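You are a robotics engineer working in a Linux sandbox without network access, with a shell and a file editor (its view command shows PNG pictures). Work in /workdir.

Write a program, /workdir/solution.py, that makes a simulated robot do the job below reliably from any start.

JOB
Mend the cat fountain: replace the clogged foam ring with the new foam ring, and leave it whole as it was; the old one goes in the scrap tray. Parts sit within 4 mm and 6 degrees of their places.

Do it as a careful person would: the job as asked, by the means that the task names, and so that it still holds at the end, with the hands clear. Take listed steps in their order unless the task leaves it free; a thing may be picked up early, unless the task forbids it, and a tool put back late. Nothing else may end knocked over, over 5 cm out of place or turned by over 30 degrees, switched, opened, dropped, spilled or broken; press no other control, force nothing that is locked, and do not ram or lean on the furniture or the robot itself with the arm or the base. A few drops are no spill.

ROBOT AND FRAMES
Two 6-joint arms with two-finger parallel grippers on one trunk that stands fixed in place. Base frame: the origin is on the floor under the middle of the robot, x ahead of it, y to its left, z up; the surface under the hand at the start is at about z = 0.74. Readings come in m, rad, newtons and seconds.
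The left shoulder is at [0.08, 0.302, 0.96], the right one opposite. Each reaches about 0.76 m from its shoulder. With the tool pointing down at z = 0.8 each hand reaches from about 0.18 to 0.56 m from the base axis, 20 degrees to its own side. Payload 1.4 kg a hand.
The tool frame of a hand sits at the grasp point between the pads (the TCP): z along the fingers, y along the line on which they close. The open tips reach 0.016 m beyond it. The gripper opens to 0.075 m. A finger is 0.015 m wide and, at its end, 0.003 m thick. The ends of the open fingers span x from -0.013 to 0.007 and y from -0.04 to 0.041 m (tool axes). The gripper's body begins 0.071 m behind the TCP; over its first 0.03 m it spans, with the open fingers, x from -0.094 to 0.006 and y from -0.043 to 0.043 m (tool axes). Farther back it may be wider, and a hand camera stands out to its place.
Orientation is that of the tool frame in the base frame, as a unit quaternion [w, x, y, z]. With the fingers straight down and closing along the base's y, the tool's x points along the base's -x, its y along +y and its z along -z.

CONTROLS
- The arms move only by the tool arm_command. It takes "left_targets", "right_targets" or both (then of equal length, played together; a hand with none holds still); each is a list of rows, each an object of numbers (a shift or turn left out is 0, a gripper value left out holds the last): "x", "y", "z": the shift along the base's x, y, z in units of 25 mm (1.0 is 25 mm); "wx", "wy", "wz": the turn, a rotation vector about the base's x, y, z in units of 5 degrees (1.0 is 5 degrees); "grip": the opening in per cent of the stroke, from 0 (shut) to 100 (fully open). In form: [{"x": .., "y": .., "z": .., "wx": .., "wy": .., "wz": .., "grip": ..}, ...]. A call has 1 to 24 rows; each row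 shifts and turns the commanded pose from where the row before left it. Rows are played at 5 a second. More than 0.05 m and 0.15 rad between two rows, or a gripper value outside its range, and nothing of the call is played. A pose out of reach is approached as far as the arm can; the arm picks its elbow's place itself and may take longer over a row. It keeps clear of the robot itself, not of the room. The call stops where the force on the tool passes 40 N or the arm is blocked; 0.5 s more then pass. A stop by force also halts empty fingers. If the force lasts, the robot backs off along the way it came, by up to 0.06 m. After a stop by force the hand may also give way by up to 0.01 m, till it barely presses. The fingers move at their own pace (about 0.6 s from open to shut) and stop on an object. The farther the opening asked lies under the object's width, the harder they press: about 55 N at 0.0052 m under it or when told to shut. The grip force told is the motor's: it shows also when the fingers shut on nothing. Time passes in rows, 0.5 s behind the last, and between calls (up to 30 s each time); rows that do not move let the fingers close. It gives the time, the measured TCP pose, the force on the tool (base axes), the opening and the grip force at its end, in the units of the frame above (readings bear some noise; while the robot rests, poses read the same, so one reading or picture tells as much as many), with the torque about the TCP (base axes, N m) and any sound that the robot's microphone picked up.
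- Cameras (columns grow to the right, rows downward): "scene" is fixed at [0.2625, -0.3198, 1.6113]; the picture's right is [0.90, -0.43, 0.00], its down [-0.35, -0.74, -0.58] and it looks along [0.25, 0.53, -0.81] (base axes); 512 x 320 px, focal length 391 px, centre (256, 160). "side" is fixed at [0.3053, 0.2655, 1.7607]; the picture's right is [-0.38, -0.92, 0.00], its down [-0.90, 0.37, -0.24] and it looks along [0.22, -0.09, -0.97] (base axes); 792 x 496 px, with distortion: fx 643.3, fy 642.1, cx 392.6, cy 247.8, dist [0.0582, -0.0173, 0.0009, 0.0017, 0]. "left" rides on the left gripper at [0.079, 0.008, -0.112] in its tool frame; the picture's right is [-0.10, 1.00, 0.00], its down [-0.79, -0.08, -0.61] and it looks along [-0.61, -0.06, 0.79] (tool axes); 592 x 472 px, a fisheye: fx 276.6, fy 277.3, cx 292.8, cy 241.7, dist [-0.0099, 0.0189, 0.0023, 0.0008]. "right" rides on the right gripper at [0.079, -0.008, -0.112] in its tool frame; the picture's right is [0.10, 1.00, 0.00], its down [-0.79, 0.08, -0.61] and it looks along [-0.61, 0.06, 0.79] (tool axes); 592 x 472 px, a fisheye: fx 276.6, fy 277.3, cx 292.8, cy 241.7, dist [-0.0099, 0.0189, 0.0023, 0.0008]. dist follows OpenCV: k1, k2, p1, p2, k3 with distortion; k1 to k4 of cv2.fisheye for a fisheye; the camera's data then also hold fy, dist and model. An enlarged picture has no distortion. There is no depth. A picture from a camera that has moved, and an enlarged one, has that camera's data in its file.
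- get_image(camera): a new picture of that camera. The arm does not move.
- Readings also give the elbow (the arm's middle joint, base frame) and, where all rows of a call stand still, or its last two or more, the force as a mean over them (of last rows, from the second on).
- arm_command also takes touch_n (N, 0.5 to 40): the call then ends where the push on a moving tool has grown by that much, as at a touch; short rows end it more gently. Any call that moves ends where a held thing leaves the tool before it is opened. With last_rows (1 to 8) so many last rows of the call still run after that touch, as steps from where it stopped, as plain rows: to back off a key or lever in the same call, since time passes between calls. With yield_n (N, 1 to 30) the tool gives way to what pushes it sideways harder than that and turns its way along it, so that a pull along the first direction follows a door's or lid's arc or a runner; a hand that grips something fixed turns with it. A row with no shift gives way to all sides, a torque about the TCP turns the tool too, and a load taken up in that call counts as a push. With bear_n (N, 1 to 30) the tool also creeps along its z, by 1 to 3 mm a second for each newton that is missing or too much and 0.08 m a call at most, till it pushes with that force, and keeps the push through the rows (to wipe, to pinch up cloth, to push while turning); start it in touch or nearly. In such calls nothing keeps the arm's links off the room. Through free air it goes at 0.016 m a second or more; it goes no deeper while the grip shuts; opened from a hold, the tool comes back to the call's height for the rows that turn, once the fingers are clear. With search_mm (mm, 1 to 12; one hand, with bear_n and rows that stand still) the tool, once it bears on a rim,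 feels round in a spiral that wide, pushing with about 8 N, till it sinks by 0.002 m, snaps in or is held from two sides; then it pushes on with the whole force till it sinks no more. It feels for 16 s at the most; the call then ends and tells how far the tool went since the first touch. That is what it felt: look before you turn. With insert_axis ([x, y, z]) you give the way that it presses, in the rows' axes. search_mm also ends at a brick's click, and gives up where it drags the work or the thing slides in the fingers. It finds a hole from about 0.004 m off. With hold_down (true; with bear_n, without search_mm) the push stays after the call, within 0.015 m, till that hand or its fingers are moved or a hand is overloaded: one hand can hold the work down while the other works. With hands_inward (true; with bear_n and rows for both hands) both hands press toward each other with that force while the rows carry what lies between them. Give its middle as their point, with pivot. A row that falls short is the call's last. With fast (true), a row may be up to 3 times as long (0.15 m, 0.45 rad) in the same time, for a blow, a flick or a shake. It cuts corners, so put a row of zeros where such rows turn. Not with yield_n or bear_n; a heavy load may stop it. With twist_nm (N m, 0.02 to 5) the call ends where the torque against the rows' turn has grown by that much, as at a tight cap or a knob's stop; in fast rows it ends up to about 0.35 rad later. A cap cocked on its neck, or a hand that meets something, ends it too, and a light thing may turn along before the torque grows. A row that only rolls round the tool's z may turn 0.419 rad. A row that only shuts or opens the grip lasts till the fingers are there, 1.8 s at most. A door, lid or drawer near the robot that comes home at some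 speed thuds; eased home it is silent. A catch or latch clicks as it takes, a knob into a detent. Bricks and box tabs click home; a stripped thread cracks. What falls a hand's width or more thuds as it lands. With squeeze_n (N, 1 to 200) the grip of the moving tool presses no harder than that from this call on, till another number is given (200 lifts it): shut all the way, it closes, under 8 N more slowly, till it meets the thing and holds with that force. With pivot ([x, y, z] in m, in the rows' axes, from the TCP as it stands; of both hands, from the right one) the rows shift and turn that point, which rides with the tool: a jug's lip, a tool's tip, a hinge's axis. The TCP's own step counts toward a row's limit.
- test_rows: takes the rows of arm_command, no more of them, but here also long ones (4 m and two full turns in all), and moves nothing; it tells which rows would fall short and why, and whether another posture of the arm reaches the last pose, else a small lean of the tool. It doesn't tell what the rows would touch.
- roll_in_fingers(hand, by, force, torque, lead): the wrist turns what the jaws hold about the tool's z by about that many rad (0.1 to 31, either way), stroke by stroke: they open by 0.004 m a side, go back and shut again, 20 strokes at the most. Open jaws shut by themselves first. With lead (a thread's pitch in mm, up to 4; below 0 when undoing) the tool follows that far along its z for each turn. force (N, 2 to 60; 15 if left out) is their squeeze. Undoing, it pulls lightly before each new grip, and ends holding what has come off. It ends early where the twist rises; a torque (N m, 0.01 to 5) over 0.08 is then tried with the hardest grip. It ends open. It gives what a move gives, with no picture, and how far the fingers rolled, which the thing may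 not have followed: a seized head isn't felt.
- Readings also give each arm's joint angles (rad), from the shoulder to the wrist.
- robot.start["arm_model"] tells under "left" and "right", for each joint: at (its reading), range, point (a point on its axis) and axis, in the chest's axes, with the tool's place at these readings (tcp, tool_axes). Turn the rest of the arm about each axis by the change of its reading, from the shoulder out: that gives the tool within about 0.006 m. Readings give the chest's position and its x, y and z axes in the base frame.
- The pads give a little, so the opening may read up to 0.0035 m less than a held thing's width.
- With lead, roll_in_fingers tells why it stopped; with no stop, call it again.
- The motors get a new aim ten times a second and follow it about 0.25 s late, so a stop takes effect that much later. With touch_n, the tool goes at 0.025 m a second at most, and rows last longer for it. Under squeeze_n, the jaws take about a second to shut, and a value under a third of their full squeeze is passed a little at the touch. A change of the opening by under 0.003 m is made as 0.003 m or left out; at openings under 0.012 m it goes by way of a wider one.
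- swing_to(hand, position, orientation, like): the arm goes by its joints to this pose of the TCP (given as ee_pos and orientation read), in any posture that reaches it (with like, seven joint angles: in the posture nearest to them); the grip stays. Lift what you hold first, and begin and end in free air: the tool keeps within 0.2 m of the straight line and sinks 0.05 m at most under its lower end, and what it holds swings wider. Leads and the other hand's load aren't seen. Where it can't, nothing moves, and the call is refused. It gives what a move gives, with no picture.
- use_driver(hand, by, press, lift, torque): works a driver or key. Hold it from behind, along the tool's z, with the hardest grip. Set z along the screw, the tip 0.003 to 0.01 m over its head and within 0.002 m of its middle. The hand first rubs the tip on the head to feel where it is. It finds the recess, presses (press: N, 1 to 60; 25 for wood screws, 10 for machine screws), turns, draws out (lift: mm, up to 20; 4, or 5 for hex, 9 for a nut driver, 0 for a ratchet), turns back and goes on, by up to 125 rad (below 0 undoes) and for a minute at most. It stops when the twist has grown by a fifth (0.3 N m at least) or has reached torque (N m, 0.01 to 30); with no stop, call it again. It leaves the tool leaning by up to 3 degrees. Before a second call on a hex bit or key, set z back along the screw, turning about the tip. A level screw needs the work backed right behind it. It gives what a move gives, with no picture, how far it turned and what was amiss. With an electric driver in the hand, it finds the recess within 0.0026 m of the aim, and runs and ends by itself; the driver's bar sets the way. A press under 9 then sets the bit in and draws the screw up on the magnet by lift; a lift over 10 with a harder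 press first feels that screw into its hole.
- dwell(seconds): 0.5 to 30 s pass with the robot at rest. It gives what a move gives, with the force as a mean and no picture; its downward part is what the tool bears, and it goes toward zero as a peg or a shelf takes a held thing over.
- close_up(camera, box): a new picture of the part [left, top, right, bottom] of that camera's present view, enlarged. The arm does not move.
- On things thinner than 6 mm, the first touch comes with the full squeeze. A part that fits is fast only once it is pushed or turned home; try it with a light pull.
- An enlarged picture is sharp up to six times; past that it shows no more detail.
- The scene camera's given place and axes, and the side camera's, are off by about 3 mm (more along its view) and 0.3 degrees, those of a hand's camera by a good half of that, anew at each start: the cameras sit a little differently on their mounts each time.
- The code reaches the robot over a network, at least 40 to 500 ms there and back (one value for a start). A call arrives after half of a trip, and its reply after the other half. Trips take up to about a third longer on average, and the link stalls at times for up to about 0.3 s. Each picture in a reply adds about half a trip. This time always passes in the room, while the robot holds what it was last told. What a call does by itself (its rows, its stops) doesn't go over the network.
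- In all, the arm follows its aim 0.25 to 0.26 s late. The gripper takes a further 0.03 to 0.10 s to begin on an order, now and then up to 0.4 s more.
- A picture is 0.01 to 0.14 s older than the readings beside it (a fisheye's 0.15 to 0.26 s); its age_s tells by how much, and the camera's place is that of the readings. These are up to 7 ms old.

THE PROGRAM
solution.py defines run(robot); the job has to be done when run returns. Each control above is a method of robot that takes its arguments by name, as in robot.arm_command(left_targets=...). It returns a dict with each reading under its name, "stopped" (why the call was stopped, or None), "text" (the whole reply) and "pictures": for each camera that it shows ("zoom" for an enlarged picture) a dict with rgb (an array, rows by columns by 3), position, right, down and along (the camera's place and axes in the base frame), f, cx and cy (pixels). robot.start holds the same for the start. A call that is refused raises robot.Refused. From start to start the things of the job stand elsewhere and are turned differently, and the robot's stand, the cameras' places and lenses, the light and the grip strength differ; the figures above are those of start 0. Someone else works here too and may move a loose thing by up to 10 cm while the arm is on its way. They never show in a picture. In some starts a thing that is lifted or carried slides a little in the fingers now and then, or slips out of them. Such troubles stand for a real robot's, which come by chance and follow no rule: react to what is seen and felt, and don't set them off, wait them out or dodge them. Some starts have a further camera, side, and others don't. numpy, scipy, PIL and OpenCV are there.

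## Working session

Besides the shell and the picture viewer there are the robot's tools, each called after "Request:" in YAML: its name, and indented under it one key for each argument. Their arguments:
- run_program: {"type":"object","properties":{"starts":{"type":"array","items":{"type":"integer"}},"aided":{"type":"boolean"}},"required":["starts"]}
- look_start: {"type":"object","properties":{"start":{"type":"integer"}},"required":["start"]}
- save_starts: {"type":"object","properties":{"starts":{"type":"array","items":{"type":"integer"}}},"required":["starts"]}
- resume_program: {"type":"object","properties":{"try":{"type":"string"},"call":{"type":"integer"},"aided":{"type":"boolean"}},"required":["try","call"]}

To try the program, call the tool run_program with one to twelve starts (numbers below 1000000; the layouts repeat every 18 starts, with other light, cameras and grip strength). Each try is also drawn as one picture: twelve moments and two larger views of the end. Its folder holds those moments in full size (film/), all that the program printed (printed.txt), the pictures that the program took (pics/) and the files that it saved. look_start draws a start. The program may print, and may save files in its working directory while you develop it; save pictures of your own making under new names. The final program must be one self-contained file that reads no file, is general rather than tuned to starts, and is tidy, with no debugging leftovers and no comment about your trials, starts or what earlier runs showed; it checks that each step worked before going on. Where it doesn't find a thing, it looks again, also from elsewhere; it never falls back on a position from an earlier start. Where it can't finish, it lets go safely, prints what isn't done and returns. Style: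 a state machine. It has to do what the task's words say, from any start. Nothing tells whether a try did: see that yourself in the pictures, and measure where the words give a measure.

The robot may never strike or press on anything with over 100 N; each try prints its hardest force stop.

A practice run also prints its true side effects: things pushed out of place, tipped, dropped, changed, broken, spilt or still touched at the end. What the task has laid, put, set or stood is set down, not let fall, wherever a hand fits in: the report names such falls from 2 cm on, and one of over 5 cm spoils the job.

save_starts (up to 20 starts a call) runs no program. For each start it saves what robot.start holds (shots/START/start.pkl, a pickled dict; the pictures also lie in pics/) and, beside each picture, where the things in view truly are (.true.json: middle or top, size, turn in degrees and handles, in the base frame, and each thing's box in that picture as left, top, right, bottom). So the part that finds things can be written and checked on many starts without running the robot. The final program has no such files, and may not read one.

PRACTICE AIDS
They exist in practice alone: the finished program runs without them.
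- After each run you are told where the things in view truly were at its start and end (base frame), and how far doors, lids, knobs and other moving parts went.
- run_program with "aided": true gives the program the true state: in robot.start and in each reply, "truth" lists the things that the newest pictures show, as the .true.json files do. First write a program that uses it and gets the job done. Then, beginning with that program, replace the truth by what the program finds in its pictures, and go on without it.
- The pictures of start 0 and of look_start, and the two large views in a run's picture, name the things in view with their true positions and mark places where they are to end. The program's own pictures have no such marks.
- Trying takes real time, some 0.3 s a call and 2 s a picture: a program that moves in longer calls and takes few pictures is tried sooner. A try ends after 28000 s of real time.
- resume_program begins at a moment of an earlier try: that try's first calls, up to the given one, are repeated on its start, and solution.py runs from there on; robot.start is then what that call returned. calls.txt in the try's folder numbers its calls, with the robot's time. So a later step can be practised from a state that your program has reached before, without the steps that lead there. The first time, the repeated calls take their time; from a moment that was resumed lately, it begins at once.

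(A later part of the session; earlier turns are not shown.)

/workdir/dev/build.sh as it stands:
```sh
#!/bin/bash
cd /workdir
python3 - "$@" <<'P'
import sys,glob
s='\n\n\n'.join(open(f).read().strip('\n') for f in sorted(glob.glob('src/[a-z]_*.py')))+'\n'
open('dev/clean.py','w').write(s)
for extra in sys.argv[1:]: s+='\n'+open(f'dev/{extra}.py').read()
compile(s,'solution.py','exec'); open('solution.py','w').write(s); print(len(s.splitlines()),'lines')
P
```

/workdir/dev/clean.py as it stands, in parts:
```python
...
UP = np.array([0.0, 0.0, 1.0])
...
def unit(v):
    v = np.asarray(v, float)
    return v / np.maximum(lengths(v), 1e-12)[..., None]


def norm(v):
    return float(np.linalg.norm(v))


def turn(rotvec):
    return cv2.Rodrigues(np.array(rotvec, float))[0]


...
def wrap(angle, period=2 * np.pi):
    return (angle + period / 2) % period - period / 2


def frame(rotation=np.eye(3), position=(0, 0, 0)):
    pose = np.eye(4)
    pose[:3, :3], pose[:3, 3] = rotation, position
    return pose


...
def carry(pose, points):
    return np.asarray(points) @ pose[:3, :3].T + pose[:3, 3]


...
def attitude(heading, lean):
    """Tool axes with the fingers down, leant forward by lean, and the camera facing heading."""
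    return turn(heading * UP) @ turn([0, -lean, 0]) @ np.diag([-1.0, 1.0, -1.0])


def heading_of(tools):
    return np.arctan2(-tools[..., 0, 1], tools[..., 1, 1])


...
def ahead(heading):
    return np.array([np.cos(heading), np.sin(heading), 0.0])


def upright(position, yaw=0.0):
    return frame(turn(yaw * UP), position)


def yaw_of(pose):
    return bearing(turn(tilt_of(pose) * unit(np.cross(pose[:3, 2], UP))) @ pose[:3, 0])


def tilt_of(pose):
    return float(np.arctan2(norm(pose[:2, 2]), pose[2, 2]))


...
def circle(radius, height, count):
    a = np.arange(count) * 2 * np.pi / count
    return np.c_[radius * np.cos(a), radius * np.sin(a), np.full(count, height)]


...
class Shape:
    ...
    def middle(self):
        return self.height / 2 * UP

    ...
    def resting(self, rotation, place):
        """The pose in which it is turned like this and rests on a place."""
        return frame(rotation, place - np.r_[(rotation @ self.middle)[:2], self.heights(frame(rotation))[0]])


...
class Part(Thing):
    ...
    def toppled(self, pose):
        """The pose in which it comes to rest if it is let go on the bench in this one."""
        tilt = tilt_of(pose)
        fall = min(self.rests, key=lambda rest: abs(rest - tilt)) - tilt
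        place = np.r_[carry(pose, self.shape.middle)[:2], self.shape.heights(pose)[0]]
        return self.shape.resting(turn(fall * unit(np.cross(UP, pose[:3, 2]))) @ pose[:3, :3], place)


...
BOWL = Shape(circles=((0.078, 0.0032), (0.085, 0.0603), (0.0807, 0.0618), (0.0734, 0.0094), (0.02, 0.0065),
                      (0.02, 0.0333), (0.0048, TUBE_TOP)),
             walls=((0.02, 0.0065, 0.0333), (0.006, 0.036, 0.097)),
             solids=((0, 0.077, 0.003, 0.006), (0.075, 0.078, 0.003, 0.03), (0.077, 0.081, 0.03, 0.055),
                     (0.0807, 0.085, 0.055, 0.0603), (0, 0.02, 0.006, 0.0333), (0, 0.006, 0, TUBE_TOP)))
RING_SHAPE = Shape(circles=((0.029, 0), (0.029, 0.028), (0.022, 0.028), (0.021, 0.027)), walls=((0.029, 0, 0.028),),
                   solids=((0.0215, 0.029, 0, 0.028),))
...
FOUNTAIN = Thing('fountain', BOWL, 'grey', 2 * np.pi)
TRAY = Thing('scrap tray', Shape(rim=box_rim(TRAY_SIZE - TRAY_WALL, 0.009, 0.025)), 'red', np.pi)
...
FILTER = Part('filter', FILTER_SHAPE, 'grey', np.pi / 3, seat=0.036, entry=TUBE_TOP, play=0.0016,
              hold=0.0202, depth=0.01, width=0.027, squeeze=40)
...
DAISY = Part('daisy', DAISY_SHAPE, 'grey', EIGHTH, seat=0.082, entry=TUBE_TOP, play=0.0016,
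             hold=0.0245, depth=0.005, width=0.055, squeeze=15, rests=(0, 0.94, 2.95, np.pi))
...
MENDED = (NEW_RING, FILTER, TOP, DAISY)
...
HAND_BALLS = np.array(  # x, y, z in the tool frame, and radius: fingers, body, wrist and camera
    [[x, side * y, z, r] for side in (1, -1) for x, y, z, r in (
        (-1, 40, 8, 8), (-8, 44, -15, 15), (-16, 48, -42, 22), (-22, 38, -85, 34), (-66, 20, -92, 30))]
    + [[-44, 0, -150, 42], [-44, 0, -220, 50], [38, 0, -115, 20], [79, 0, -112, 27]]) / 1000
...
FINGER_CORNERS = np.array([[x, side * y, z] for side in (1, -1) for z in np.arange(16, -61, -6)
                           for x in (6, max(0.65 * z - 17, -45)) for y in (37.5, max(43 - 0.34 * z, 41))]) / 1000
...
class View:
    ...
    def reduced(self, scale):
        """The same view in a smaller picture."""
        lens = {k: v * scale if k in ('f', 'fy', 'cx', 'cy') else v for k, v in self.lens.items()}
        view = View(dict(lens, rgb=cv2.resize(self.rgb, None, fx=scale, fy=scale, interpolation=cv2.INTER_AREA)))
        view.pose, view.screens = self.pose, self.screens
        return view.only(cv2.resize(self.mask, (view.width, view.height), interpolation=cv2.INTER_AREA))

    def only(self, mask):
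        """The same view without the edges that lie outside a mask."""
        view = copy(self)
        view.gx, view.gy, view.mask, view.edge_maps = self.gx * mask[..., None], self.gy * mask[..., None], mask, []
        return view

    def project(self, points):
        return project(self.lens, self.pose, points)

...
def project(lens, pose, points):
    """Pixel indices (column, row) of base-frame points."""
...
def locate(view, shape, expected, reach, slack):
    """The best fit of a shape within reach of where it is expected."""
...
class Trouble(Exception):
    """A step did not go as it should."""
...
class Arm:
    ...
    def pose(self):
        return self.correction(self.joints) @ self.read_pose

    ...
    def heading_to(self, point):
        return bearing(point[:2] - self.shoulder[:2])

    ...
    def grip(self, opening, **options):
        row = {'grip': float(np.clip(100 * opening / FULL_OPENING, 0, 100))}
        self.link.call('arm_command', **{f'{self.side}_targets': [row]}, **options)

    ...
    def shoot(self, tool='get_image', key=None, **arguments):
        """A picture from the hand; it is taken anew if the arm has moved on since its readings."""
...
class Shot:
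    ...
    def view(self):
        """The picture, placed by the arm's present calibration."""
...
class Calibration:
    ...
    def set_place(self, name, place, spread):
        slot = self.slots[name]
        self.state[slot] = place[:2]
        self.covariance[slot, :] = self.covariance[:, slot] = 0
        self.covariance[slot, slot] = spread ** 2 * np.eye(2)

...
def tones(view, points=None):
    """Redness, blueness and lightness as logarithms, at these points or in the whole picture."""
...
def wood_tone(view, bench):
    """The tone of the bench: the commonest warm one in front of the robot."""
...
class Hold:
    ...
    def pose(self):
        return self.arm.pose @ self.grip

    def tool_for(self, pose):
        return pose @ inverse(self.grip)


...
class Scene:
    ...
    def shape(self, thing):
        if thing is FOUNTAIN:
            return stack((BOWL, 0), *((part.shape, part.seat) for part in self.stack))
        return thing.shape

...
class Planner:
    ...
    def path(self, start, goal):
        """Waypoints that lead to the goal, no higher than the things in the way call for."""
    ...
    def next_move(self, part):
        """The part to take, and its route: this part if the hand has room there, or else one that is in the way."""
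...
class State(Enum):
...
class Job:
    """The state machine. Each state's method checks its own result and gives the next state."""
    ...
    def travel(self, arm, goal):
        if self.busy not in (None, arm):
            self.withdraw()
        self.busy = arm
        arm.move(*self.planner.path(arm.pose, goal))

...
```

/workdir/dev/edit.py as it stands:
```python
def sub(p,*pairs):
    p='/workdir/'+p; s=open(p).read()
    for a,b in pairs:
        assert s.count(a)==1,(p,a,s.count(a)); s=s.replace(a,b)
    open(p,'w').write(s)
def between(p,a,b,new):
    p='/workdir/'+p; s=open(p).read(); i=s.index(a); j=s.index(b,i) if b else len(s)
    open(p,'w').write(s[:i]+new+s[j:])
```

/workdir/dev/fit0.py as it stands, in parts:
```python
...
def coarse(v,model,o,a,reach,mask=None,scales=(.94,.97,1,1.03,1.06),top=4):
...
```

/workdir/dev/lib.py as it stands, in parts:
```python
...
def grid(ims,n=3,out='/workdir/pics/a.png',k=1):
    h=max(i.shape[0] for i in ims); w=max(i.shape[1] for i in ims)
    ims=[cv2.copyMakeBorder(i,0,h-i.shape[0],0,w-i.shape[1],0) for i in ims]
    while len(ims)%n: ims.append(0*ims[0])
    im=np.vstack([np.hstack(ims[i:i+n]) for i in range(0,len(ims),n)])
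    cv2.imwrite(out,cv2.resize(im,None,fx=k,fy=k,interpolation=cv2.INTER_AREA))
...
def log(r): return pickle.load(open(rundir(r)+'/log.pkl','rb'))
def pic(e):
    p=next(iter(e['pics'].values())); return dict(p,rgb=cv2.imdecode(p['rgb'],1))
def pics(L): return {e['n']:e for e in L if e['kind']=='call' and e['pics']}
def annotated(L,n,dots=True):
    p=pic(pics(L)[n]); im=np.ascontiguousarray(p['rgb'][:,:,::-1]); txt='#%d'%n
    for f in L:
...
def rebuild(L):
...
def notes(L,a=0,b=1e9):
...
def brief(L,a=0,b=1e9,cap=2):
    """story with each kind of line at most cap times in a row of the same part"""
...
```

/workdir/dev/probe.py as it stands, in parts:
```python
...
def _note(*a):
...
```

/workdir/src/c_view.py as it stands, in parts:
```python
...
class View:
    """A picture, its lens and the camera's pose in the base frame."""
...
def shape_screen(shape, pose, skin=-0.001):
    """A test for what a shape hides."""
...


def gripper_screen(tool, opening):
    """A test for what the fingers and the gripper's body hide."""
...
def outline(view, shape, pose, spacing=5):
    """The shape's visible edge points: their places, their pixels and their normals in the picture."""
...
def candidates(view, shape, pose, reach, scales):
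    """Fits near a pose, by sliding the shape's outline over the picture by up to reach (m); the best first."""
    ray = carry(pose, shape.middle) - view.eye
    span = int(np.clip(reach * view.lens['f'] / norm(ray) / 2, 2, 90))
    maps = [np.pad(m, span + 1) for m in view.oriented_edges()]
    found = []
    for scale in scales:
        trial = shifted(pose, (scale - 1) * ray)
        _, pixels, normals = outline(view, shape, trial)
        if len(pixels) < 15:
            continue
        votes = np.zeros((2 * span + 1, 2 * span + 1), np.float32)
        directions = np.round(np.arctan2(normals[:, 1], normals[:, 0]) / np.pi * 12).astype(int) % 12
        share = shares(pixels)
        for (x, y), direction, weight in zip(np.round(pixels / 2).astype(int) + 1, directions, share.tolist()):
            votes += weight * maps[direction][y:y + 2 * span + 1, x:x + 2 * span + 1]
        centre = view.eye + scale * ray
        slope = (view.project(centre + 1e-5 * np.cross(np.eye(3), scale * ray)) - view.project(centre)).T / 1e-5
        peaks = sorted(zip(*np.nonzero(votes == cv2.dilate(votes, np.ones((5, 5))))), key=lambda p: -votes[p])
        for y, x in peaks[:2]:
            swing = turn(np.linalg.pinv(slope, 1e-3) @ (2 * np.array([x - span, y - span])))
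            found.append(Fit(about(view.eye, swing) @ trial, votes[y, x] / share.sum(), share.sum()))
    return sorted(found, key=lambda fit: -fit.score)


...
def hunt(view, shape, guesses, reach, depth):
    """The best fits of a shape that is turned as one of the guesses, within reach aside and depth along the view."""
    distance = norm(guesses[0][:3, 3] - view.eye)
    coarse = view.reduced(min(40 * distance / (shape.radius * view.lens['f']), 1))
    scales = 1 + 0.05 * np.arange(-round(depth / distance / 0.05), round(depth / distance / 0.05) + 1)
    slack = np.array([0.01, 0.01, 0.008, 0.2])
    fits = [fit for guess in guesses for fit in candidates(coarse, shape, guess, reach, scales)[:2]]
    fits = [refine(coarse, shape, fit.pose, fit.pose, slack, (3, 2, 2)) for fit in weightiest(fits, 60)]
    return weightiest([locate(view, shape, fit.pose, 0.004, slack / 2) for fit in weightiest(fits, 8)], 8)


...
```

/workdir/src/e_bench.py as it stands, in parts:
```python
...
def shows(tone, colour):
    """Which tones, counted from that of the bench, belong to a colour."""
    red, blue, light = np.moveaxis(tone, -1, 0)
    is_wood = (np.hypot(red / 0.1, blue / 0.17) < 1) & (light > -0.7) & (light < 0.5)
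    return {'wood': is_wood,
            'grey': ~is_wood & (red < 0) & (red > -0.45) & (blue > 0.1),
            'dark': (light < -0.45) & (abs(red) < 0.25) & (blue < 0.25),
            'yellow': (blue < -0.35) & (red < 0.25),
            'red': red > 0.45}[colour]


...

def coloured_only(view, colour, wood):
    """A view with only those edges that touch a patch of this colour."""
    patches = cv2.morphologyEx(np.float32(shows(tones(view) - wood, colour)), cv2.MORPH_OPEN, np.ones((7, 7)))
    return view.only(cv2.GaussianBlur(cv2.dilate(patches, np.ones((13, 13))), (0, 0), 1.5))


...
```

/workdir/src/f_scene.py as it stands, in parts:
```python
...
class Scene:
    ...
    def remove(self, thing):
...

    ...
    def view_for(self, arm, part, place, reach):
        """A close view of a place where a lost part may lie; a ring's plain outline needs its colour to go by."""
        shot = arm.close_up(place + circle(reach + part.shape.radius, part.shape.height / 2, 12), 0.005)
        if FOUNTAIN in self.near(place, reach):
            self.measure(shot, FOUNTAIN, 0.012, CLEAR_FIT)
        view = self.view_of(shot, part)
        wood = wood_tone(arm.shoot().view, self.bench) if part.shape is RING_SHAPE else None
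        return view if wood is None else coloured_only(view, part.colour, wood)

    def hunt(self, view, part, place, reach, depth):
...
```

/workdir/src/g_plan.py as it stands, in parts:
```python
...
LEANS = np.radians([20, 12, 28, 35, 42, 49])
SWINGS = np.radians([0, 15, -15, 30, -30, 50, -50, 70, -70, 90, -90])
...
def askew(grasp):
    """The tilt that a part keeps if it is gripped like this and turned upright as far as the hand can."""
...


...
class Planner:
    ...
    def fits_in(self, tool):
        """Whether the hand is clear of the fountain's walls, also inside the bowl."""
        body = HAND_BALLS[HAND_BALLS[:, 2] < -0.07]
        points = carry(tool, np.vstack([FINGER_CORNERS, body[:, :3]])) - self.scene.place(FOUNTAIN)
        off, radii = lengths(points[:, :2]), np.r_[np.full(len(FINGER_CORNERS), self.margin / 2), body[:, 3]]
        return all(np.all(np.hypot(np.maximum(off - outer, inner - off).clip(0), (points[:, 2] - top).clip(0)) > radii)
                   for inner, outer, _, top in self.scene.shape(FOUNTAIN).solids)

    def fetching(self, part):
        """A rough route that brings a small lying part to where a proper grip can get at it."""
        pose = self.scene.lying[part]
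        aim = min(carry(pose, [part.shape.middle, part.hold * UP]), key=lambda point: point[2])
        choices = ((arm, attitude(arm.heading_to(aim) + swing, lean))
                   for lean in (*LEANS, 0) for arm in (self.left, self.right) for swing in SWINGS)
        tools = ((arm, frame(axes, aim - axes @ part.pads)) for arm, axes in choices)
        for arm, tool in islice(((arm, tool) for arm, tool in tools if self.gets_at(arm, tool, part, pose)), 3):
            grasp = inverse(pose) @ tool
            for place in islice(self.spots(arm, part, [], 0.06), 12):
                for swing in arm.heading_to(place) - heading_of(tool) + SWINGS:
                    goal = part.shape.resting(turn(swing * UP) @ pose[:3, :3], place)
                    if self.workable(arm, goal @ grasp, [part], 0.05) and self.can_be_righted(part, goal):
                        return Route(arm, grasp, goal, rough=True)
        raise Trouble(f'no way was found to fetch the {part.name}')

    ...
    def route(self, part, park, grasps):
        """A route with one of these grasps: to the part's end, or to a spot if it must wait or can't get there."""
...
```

```bash
cd /workdir && python3 -c "
exec(open('dev/lib.py').read())
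for r in ('41:143','41:144'):
    print(r); L=log(r); brief(L,cap=3)
" | cut -c1-170
```

```text
41:143
survey daisy #0-28  
  #45  heard: pop 
take daisy #47-70 left l20 [0.375 0.23 ] 
take top #89-110 left l20 [0.395 0.465] 
take filter #129-153 left l20 [0.48  0.305] 
DROP #155 filter [-0.112  0.167  0.122] 
  FOUND #175 filter [0.478 0.313 0.75 ] tilt 0  0.81 [([0.458, 0.318, 0.751], 0)]
take clogged ring #175-202 left l35 [ 0.5031 -0.1056] 
DROP #204 clogged ring [-0.052 -0.117  0.139] 
  FOUND #226 clogged ring [0.56  0.002 0.753] tilt 0  0.64 [([0.551, 0.014, 0.754], 0)]
  #239 stopped in row 1 (left hand): the held thing left the tool; the commanded pose is now the measured one 
take new ring #226-244 left l20 [0.567  0.1437] 
DROP #246 new ring [-0.236 -0.139  0.078] 
  FOUND #265 new ring [ 0.345 -0.017  0.754] tilt 1  0.78 [([0.337, -0.015, 0.754], 0)]
  #278 stopped in row 1 (left hand): the held thing left the tool; the commanded pose is now the measured one 
take new ring #265-283 left l20 [0.5668 0.1436] 
  #295 stopped in row 1 (left hand): the held thing left the tool; the commanded pose is now the measured one 
#295 fit new ring TROUBLE  1 (left hand): the held thing left the tool; the commanded  
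take filter #337-355 left l20 [0.5668 0.1432] 
take top #398-415 left l20 [0.5676 0.1437] 
DROP #417 top [-0.152  0.241  0.134] 
  FOUND #432 top [0.432 0.405 0.75 ] tilt 0  0.67 [([0.409, 0.41, 0.75], 0)]
take top #432-451 left l20 [0.5676 0.1437] 
take daisy #487-504 left l20 [0.5683 0.1429] 
DROP #506 daisy [-0.077  0.038  0.151] 
  FOUND #541 daisy [0.601 0.111 0.861] tilt 134 lying 0.36 [([0.5, 0.182, 0.823], 54)]
#544 take daisy TROUBLE the daisy is not found 
take daisy #541-544 left l-90 [0.3872 0.2234] 
  FOUND #573 daisy [0.598 0.116 0.844] tilt 37 lying 0.43 [([0.5, 0.182, 0.823], 54)]
#589 take daisy TROUBLE the fingers did not close on the daisy 
  FOUND #631 daisy [0.626 0.151 0.859] tilt 139 lying 0.4 [([0.5, 0.182, 0.823], 54)]
#634 take daisy TROUBLE the daisy is not found 
#677 take daisy TROUBLE the fingers did not close on the daisy 
#724 take daisy TROUBLE the daisy is not found 
#844 take daisy TROUBLE the fingers did not close on the daisy 
#983 take daisy TROUBLE the fingers did not get down to the daisy 
give_up daisy #1471-1473  
{'takedaisy#tcpuleftl': 26, 'FOUND#daisytiltlyingconf': 24, '#takedaisyTROUBLEthedaisyisnotfound': 20}
41:144
survey daisy #0-28  
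  #46  heard: pop 
take daisy #48-66 left l20 [0.38 0.32] 
take top #84-105 left l20 [0.395 0.185] 
DROP #107 top [-0.156 -0.111  0.118] 
  FOUND #128 top [0.39  0.181 0.753] tilt 1  0.72 [([0.395, 0.181, 0.75], 0)]
take filter #128-151 left l20 [0.45  0.455] 
take clogged ring #171-197 left l28 [ 0.519  -0.0627] 
DROP #199 clogged ring [-0.025 -0.269  0.138] 
  FOUND #225 clogged ring [0.543 0.033 0.757] tilt 1  0.59 [([0.548, 0.035, 0.754], 0)]
  #238 stopped in row 1 (left hand): the held thing left the tool; the commanded pose is now the measured one 
take new ring #225-243 left l20 [0.5484 0.2955] 
DROP #245 new ring [-0.093 -0.169  0.143] 
  FOUND #262 new ring [0.454 0.107 0.764] tilt 13 lying 0.77 [([0.458, 0.109, 0.76], 13)]
  #277 stopped in row 1 (left hand): the held thing left the tool; the commanded pose is now the measured one 
take new ring #262-282 left l20 [0.5488 0.2946] 
take filter #309-326 left l20 [0.5485 0.2956] 
DROP #328 filter [-0.003  0.     0.144] 
  FOUND #357 filter [0.596 0.325 0.818] tilt 20 lying 0.36 [([0.605, 0.328, 0.804], 160)]
#370 take filter TROUBLE the fingers did not close on the filter 
take filter #357-370 left l20 [0.5473 0.2946] 
  FOUND #403 filter [0.596 0.326 0.82 ] tilt 20 lying 0.37 [([0.605, 0.328, 0.804], 160)]
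#418 take filter TROUBLE the fingers did not close on the filter 
  FOUND #450 filter [0.596 0.325 0.818] tilt 20 lying 0.36 [([0.605, 0.328, 0.804], 160)]
#464 take filter TROUBLE the fingers did not close on the filter 
#862 take filter TROUBLE the filter is not found 
#1349 take filter TROUBLE the filter is not found 
give_up filter #1473-1481  
{'takefilter#tcpuleftl': 28, 'FOUND#filtertiltlyingconf': 26, '#takefilterTROUBLEthefingersdidnotcloseonthefilter': 24}
```

```bash
cd /workdir && python3 -c "
exec(open('dev/lib.py').read())
L=log('41:143'); notes(L,506,545)
ns=[n for n in pics(L) if 506<n<546 and 'zoom' in pics(L)[n]['pics']]; print(ns)
grid([annotated(L,n) for n in ns[:6]],3,k=.7)
" | cut -c1-170
```

```text
DROP #506 daisy [-0.077  0.038  0.151]
#506 fit daisy TROUBLE injected drop
fit daisy #504-506 t587 cpu0.0 
recover daisy #506-507 t588 cpu0.0 
  hunt #519 0.43 n74 at [0.62  0.126 0.852] tilt 136 [0.38, 0.4, 0.33]
  hunt #521 0.46 n56 at [0.606 0.127 0.838] tilt 40 [0.36, 0.34, 0.34]
  hunt #523 0.31 n70 at [0.524 0.196 0.772] tilt 127 [0.28, 0.39, 0.39]
  hunt #525 0.81 n23 at [0.531 0.199 0.762] tilt 98 [0.86, 0.37, 0.35]
  hunt #527 0.53 n29 at [0.502 0.18  0.769] tilt 58 [0.36, 0.42, 0.39]
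  hunt #529 0.37 n68 at [0.499 0.171 0.77 ] tilt 99 [0.33, 0.32, 0.29]
  hunt #531 0.23 n306 at [0.749 0.305 0.774] tilt 170 [0.24, 0.23, 0.25]
  hunt #533 0.24 n255 at [0.744 0.289 0.737] tilt 58 [0.24, 0.22, 0.21]
  hunt #535 0.28 n259 at [0.741 0.269 0.779] tilt 49 [0.27, 0.25, 0.24]
  hunt #537 0.25 n238 at [0.758 0.271 0.763] tilt 47 [0.24, 0.22, 0.22]
  hunt #539 0.26 n236 at [0.553 0.006 0.761] tilt 58 [0.26, 0.25, 0.24]
  hunt #541 0.23 n280 at [0.558 0.004 0.76 ] tilt 6 [0.23, 0.23, 0.23]
  FOUND #541 daisy [0.601 0.111 0.861] tilt 134 lying conf [0.36, 0.35, 0.35, 0.35, 0.35]
search daisy #507-541 t691 cpu70.5 
#544 take daisy TROUBLE the daisy is not found
take daisy #541-544 t704 cpu1.1 left l-90 [0.3872 0.2234]
recover daisy #544-545 t706 cpu0.0 
[519, 521, 523, 525, 527, 529, 531, 533, 535, 537, 539, 541, 544]
```

View /workdir/pics/a.png

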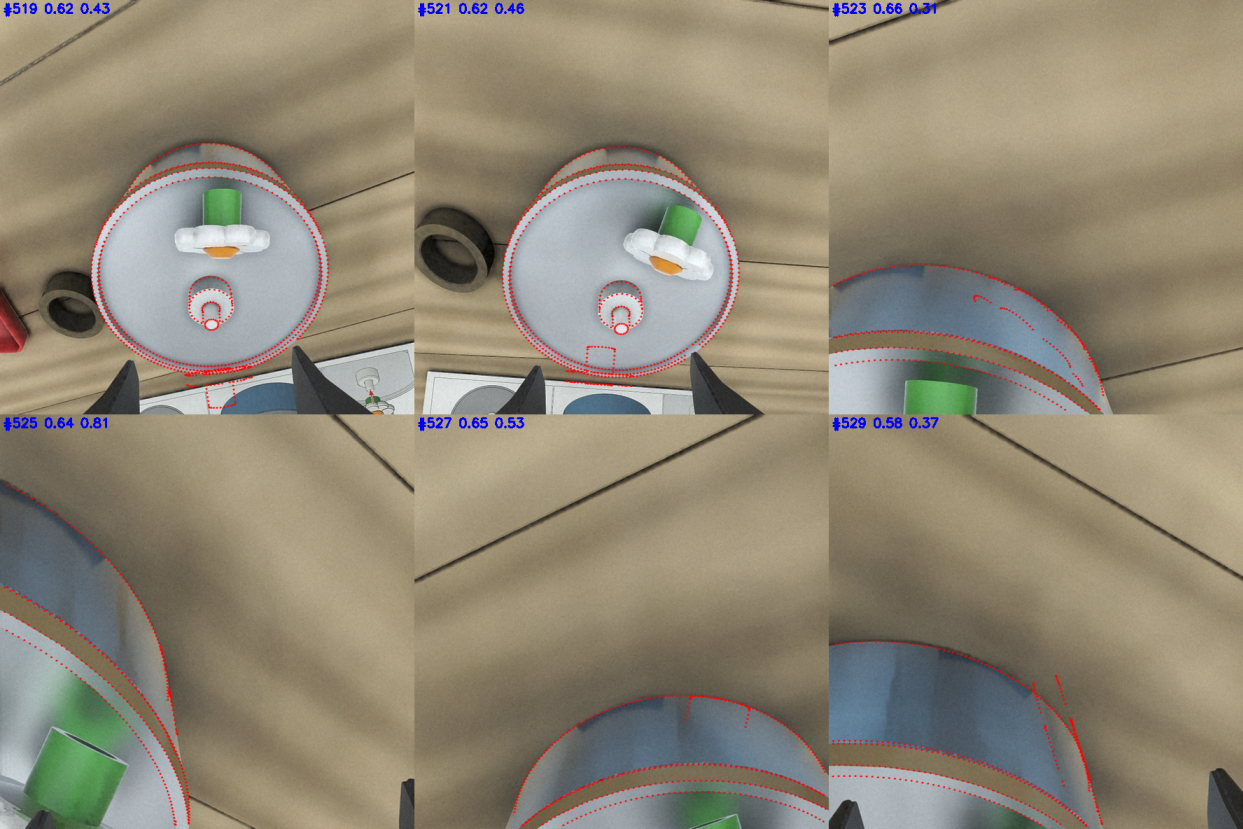

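```bash
cd /workdir && cat > dev/t23.py <<'E'
exec(open('/workdir/dev/lib.py').read())
import time
def setup(L,n,stk):
    j=rebuild(L); sc=j.scene; sc.stack=list(stk); sc.standing=[FOUNTAIN,TRAY]
    fs=[f for f in L if f['kind']=='fit' and f['n'] in (n,n+1)]
    f=[f for f in fs if 'hunt' in f][0]
    sc.calibration.set_place(FOUNTAIN,fs[0]['pose'][:3,3],.001); sc.calibration.state[18]=fs[0]['pose'][2,3]
    v=View(pic(pics(L)[n])); v.pose=f['cam']; e=pics(L)[n]
    v.screens=[gripper_screen(e['pose']['left'],.075),shape_screen(sc.shape(FOUNTAIN),sc.pose(FOUNTAIN))]
    return sc,v
if __name__=='__main__':
  ims=[]
  for r,ns,part,stk in (('41:143',(519,521),DAISY,MENDED[:3]),('41:144',None,FILTER,MENDED[:1])):
    L=log(r)
    ns=ns or [f['n'] for f in L if f['kind']=='fit' and 'hunt' in f and f['n']>328][:2]
    for n in ns:
        sc,v=setup(L,n,stk); t=time.time()
        place,reach,depth=sc.place(FOUNTAIN)+BOWL.middle,BOWL.radius,BOWL.height/2
        fits=sc.hunt(v,part,place,reach,depth)
        print(n,'%.1fs'%(time.time()-t),[(round(float(f.score),2),int(f.points),carry(f.pose,part.shape.middle).round(3).tolist(),round(np.degrees(tilt_of(f.pose)))) for f in fits[:3]])
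        im=np.ascontiguousarray(v.rgb[:,:,::-1])
        if fits:
            for u in outline(v,part.shape,fits[0].pose)[1]: cv2.circle(im,tuple(np.round(u).astype(int)),1,(0,0,255),-1)
        ims.append(im)
  grid(ims,4,k=.55)
E
python3 - <<'E'
import sys; sys.path.insert(0,'dev')
from edit import *
sub('src/c_view.py',("candidates(coarse, shape, guess, reach, scales)[:2]]","candidates(coarse.unscreened, shape, guess, reach, scales)[:2]]"))
E
dev/build.sh probe; python3 dev/t23.py
```

```text
2120 lines
519 6.9s [(0.45, 62, [0.649, 0.157, 0.842], 138), (0.45, 60, [0.659, 0.155, 0.834], 138), (0.35, 97, [0.574, 0.14, 0.865], 36)]
521 6.8s [(0.45, 46, [0.646, 0.126, 0.843], 140), (0.39, 61, [0.632, 0.184, 0.822], 129), (0.36, 70, [0.618, 0.121, 0.855], 135)]
341 2.5s [(0.38, 202, [0.594, 0.326, 0.817], 32), (0.37, 220, [0.58, 0.326, 0.827], 50), (0.38, 198, [0.595, 0.326, 0.817], 32)]
343 2.7s [(0.29, 319, [0.515, 0.263, 0.832], 21), (0.27, 352, [0.516, 0.262, 0.846], 22), (0.27, 357, [0.516, 0.261, 0.849], 30)]
```

View /workdir/pics/a.png

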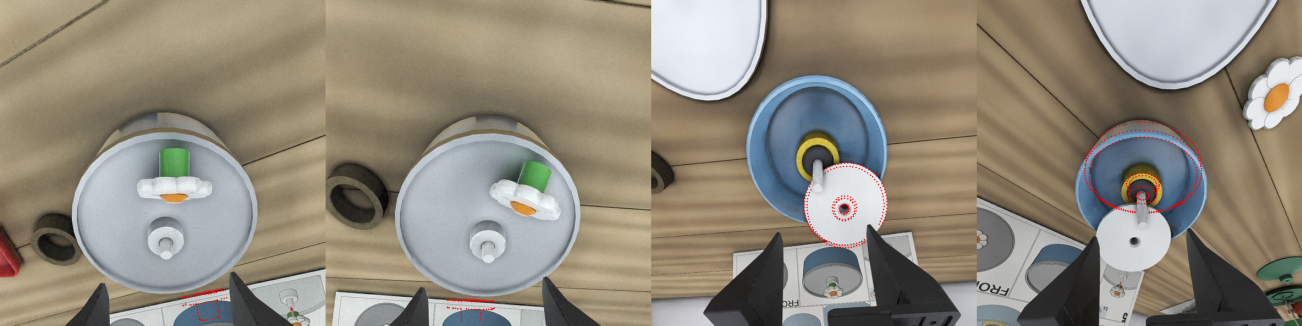

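```bash
cd /workdir && cat > dev/t24.py <<'E'
__name__='x'; exec(open('/workdir/dev/t23.py').read())
L=log('41:143'); ims=[]
for n in (519,521):
    sc,v=setup(L,n,MENDED[:3]); F=sc.place(FOUNTAIN); p=F+[-.051,.029,.065]
    u=unit([.051,-.029,0]); best=[]
    for a in np.radians([-20,0,20]):
        g=DAISY.shape.resting(turn(.94*np.cross(UP,turn(a*UP)@u)),p)
        f=locate(v,DAISY.shape,g,.015,np.array([.01,.01,.005,.15])); best.append(f)
    f=max(best,key=lambda f:f.score); print(n,f.score,f.points,carry(f.pose,DAISY.shape.middle)-F,np.degrees(tilt_of(f.pose)))
    place=F+BOWL.middle; distance=norm(place-v.eye); k=min(40*distance/(DAISY.shape.radius*v.lens['f']),1); print('dist',distance,'true',norm(f.pose[:3,3]-v.eye),'k',k)
    coarse=v.reduced(k).unscreened; g=DAISY.shape.resting(f.pose[:3,:3],place)
    print([(round(float(c.score),2),int(c.points),(carry(c.pose,DAISY.shape.middle)-F).round(3).tolist()) for c in candidates(coarse,DAISY.shape,g,.085,1+.05*np.arange(-4,5))[:3]])
    im=np.ascontiguousarray(v.rgb[:,:,::-1])
    for q in outline(v,DAISY.shape,f.pose)[1]: cv2.circle(im,tuple(np.round(q).astype(int)),1,(0,0,255),-1)
    ims.append(im[200:450,180:480])
    e=pics(L)[min(k for k in pics(L) if k>508 and 'left' in pics(L)[k]['pics'])]; w=View(pic(e)); wood=wood_tone(w,.74); t=tones(v)-wood
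    for name,pt in (('stem',[0,0,.008]),('orange',[0,0,.031]),('petal',[.02,0,.025])):
        q=v.project(carry(f.pose,np.array(pt)))[0].astype(int); print(name,t[q[1],q[0]])
grid(ims,2,k=1.6)
E
python3 dev/t24.py
```

```text
519 0.5185417932592084 114.28333333333333 [-0.0542  0.0293  0.0796] 53.71801844769755
dist 0.27148239354875353 true 0.21806311826489586 k 0.9113358517220953
[(0.65, 75, [-0.064, 0.033, 0.085]), (0.58, 70, [-0.059, 0.032, 0.073]), (0.58, 48, [-0.001, 0.028, 0.001])]
stem [-0.607  -0.3253  0.0288]
orange [ 0.2756 -0.7266 -0.031 ]
petal [ 0.1558 -0.0477 -0.1422]
521 0.5912967372464862 114.66666666666666 [-0.0547  0.0296  0.0803] 54.102921193553414
dist 0.2611221689672484 true 0.21489092827740025 k 0.9245717233504415
[(0.66, 50, [-0.015, 0.04, 0.019]), (0.66, 50, [-0.011, 0.041, 0.007]), (0.66, 66, [-0.062, 0.035, 0.079])]
stem [-0.6619 -0.3982  0.0082]
orange [ 0.2874 -0.7519 -0.028 ]
petal [ 0.2899 -0.8107 -0.0268]
```

View /workdir/pics/a.png

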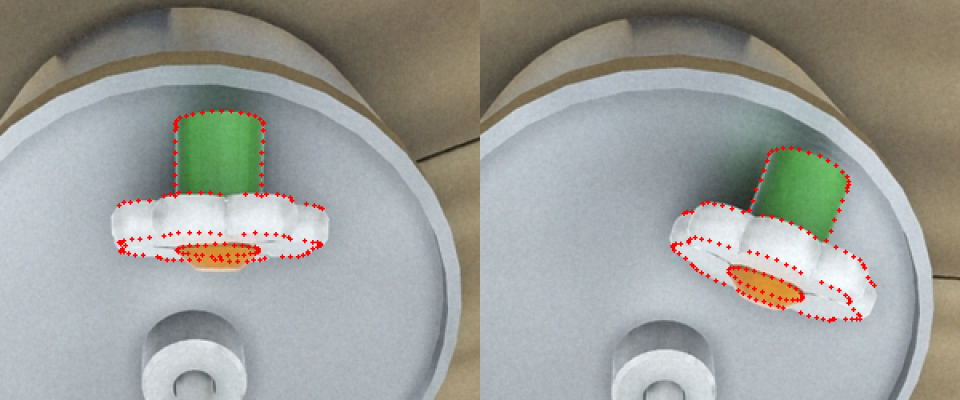

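```bash
cd /workdir && python3 - <<'E'
import sys; sys.path.insert(0,'dev')
from edit import *
sub('src/e_bench.py',
("""            'red': red > 0.45}[colour]""","""            'green or orange': (red < -0.4) & (blue < -0.1) | (red > 0.12) & (blue < -0.45),
            'red': red > 0.45}[colour]"""),
("""def coloured_only(view, colour, wood):
    \"\"\"A view with only those edges that touch a patch of this colour.\"\"\"
    patches = cv2.morphologyEx(np.float32(shows(tones(view) - wood, colour)), cv2.MORPH_OPEN, np.ones((7, 7)))
    return view.only(cv2.GaussianBlur(cv2.dilate(patches, np.ones((13, 13))), (0, 0), 1.5))
""","""def coloured_only(view, colour, wood, reach):
    \"\"\"A view with only those edges that come within reach (pixels) of a patch of this colour.\"\"\"
    patches = cv2.morphologyEx(np.uint8(shows(tones(view) - wood, colour)), cv2.MORPH_OPEN, np.ones((7, 7)))
    near = cv2.distanceTransform(1 - patches, cv2.DIST_L2, 5) <= reach
    return view.only(cv2.GaussianBlur(np.float32(near), (0, 0), 1.5))
"""))
sub('src/f_scene.py',
("""a ring's plain outline needs its colour to go by.\"\"\"""","""a small part needs its colour to go by.\"\"\""""),
("""        wood = wood_tone(arm.shoot().view, self.bench) if part.shape is RING_SHAPE else None
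        return view if wood is None else coloured_only(view, part.colour, wood)
""","""        wood = wood_tone(arm.shoot().view, self.bench) if part.small else None
        if wood is None:
            return view
        if part is DAISY:
            return coloured_only(view, 'green or orange', wood, 0.032 * view.lens['f'] / norm(place - view.eye))
        return coloured_only(view, part.colour, wood, 7)
"""))
sub('dev/t23.py',("        fits=sc.hunt(","""        if part is DAISY:
            e=pics(L)[min(k for k in pics(L) if k>508 and 'left' in pics(L)[k]['pics'])]; v=coloured_only(v,'green or orange',wood_tone(View(pic(e)),.74),.032*v.lens['f']/norm(place-v.eye))
        fits=sc.hunt("""),(",('41:144',None,FILTER,MENDED[:1]))",",)"),("        if fits:","        im=np.uint8(im*(.5+.5*v.mask[...,None]))\n        if fits:"),("grid(ims,4,k=.55)","grid(ims,2,k=.6)"))
E
dev/build.sh probe; python3 dev/t23.py
cat > dev/t25.py <<'E'
exec(open('/workdir/dev/lib.py').read())
for r in sys.argv[1:]:
    L=log(r); rng=np.random.default_rng(0); out=[]
    for k in range(20):
        j=rebuild(L); sc=j.scene; pl=j.planner; sc.stack=list(MENDED[:3]); sc.standing=[FOUNTAIN,TRAY]; F=sc.place(FOUNTAIN)
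        p=F+rng.uniform(.045,.056)*ahead(rng.uniform(0,7))+.065*UP
        sc.lying={DAISY:DAISY.shape.resting(turn((np.pi,.94,.94,.94,0)[k%5]*ahead(rng.uniform(0,7))),p)}; s='uttto'[k%5]+':'
        for step in range(5):
            try: part,rt=pl.next_move(DAISY)
            except Trouble: s+='X'; break
            s+=('r' if rt.rough else 'F' if rt.base else 'p')
            if rt.base: break
            rest=DAISY.toppled(rt.goal); sc.remove(DAISY)
            if tilt_of(rest)<.1: sc.calibration.set_place(DAISY,rest[:3,3],.01); sc.standing.append(DAISY)
            else: sc.lying[DAISY]=rest
        out.append(s)
    print(r,*out,flush=True)
E
(python3 dev/t25.py 41:143 41:144 > /tmp/a0 2>&1 & python3 dev/t25.py 34:137 41:145 > /tmp/a1 2>&1; wait); cat /tmp/a0 /tmp/a1
```

```text
2126 lines
519 18.8s [(0.5, 96, [0.514, 0.171, 0.814], 56), (0.46, 113, [0.51, 0.171, 0.823], 54), (0.36, 70, [0.507, 0.174, 0.809], 75)]
521 20.5s [(0.34, 118, [0.506, 0.171, 0.833], 55), (0.31, 113, [0.517, 0.173, 0.817], 134), (0.3, 117, [0.516, 0.172, 0.818], 135)]
41:143 u:X t:rF t:pF t:rF o:F u:X t:rF t:rF t:pF o:F u:X t:rF t:rF t:rF o:F u:X t:rF t:rF t:rF o:F
41:144 u:X t:pF t:pF t:rF o:F u:X t:rF t:rF t:F o:F u:X t:pF t:rF t:pF o:F u:X t:rF t:rF t:F o:F
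34:137 u:X t:rF t:pF t:rF o:F u:X t:rF t:rpF t:pF o:F u:X t:pF t:rF t:pF o:F u:X t:rF t:rF t:F o:F
41:145 u:X t:F t:F t:F o:F u:X t:rF t:rF t:F o:F u:X t:F t:rF t:F o:F u:X t:rF t:pF t:F o:F
```

View /workdir/pics/a.png

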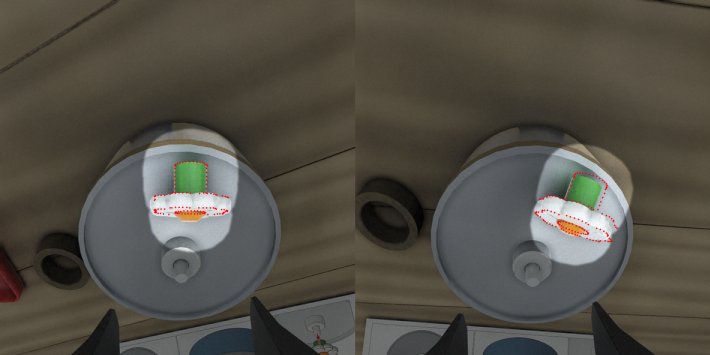

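```bash
cd /workdir && python3 - <<'E'
import sys; sys.path.insert(0,'dev')
from edit import *
sub('src/c_view.py',
("""        peaks = sorted(zip(*np.nonzero(votes == cv2.dilate(votes, np.ones((5, 5))))), key=lambda p: -votes[p])
        for y, x in peaks[:2]:
""","""        peaks = np.argwhere((votes == cv2.dilate(votes, np.ones((5, 5)))) & (votes > 0))
        for y, x in peaks[np.argsort(-votes[tuple(peaks.T)])[:2]]:
"""))
sub('src/g_plan.py',
("""        \"\"\"Whether the hand is clear of the fountain's walls, also inside the bowl.\"\"\"
        body = HAND_BALLS[HAND_BALLS[:, 2] < -0.07]
        points = carry(tool, np.vstack([FINGER_CORNERS, body[:, :3]])) - self.scene.place(FOUNTAIN)
""","""        \"\"\"Whether the hand is clear of the fountain, also inside the bowl; the fingertips may just land on it.\"\"\"
        body = HAND_BALLS[HAND_BALLS[:, 2] < -0.07]
        points = carry(tool, np.vstack([FINGER_CORNERS, body[:, :3]])) + 0.009 * UP - self.scene.place(FOUNTAIN)
"""))
E
dev/build.sh probe; python3 dev/t23.py
(python3 dev/t25.py 41:143 41:144 > /tmp/a0 2>&1 & python3 dev/t25.py 34:137 41:145 > /tmp/a1 2>&1; wait); cat /tmp/a0 /tmp/a1
```

```text
2126 lines
519 6.7s [(0.5, 96, [0.514, 0.171, 0.814], 56), (0.46, 113, [0.51, 0.171, 0.823], 54), (0.36, 70, [0.507, 0.174, 0.809], 75)]
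521 6.1s [(0.34, 118, [0.506, 0.171, 0.833], 55), (0.31, 113, [0.517, 0.173, 0.817], 134), (0.3, 117, [0.516, 0.172, 0.818], 135)]
41:143 u:pF t:rF t:pF t:rF o:F u:X t:rF t:rpF t:pF o:F u:X t:rF t:rF t:rF o:F u:X t:rF t:rF t:rF o:F
41:144 u:pF t:pF t:pF t:rF o:F u:X t:rF t:rpF t:F o:F u:rpF t:pF t:rF t:pF o:F u:pF t:rF t:rF t:F o:F
34:137 u:pF t:rF t:pF t:rF o:F u:X t:rF t:rpF t:pF o:F u:X t:pF t:rF t:pF o:F u:pF t:rF t:rF t:F o:F
41:145 u:prF t:F t:F t:F o:F u:X t:rF t:rF t:F o:F u:rpF t:F t:pF t:F o:F u:prF t:rF t:pF t:F o:F
```

```bash
cd /workdir && python3 - <<'E'
import sys; sys.path.insert(0,'dev')
from edit import *
sub('src/g_plan.py',
("""        aim = min(carry(pose, [part.shape.middle, part.hold * UP]), key=lambda point: point[2])
        choices = ((arm, attitude(arm.heading_to(aim) + swing, lean))
                   for lean in (*LEANS, 0) for arm in (self.left, self.right) for swing in SWINGS)
        tools = ((arm, frame(axes, aim - axes @ part.pads)) for arm, axes in choices)
""","""        middle, head, foot = carry(pose, [part.shape.middle, part.hold * UP, 0.004 * UP])
        choices = ((arm, aim, attitude(arm.heading_to(aim) + swing, lean))
                   for aim in ((middle,) if middle[2] < head[2] else (head, foot))
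                   for lean in (*LEANS, 0) for arm in (self.left, self.right) for swing in SWINGS)
        tools = ((arm, frame(axes, aim - axes @ part.pads)) for arm, aim, axes in choices)
"""))
E
cat > dev/dropd.py <<'E'
# ---- fault injection (development only): drops the daisy again and again, on the plate or the bench
MISHAPS=14; ROUNDS=[3]
_rng=np.random.default_rng(int(time.time()*1e3)%2**31); _park=Job.park; _next=Job.next_state
def _dropping(self):
    sc=self.scene; hold=sc.hold
    if hold.part is DAISY and ROUNDS[0]>0 and not hold.rough and abs(askew(self.route.grasp))<.01 and _fresh[0]:
        ROUNDS[0]-=1; _fresh[0]=False; arm=hold.arm; F=sc.place(FOUNTAIN); h=arm.heading_to(F)
        if _rng.random()<.65: p=F+_rng.uniform(.02,.06)*ahead(h+np.pi+_rng.uniform(-1.8,1.8))+.125*UP
        else: p=self.route.goal[:3,3]+.5*(F-self.route.goal[:3,3])*_rng.random()+.09*UP
        self.travel(arm,hold.tool_for(upright(p,yaw_of(hold.pose)+wrap(arm.heading_to(p)-heading_of(arm.pose)))))
        arm.grip(.075); arm.grip(0)
        _note('DROP #%d'%_N[0],'daisy',(p-F).round(3))
        raise Trouble('injected drop')
    return _park(self)
_fresh=[True]
def _state(self):
    sc=self.scene
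    if not sc.missing and not sc.hold and not sc.lying and DAISY in sc.standing:
        if ROUNDS[0]==0: print('rounds done'); return State.DONE
        _fresh[0]=True; return State.TAKE
    return _next(self)
Job.park=_dropping; Job.next_state=_state; Job.next_part=lambda self: DAISY
E
dev/build.sh probe dropd
(python3 dev/t25.py 41:143 41:144 > /tmp/a0 2>&1 & python3 dev/t25.py 34:137 41:145 > /tmp/a1 2>&1; wait); cat /tmp/a0 /tmp/a1
```

```text
2150 lines
41:143 u:rpF t:rF t:pF t:rF o:F u:rpF t:rF t:rpF t:pF o:F u:rpF t:rF t:rF t:rF o:F u:rpF t:rF t:rF t:rF o:F
41:144 u:rpF t:pF t:pF t:rF o:F u:rpF t:rF t:rpF t:F o:F u:rpF t:pF t:rF t:pF o:F u:rpF t:rF t:rF t:F o:F
34:137 u:rpF t:rF t:pF t:rF o:F u:rpF t:rF t:rpF t:pF o:F u:rpF t:pF t:rF t:pF o:F u:rpF t:rF t:rF t:F o:F
41:145 u:rpF t:F t:F t:F o:F u:rpF t:rF t:rF t:F o:F u:rpF t:F t:pF t:F o:F u:rpF t:rF t:pF t:F o:F
```

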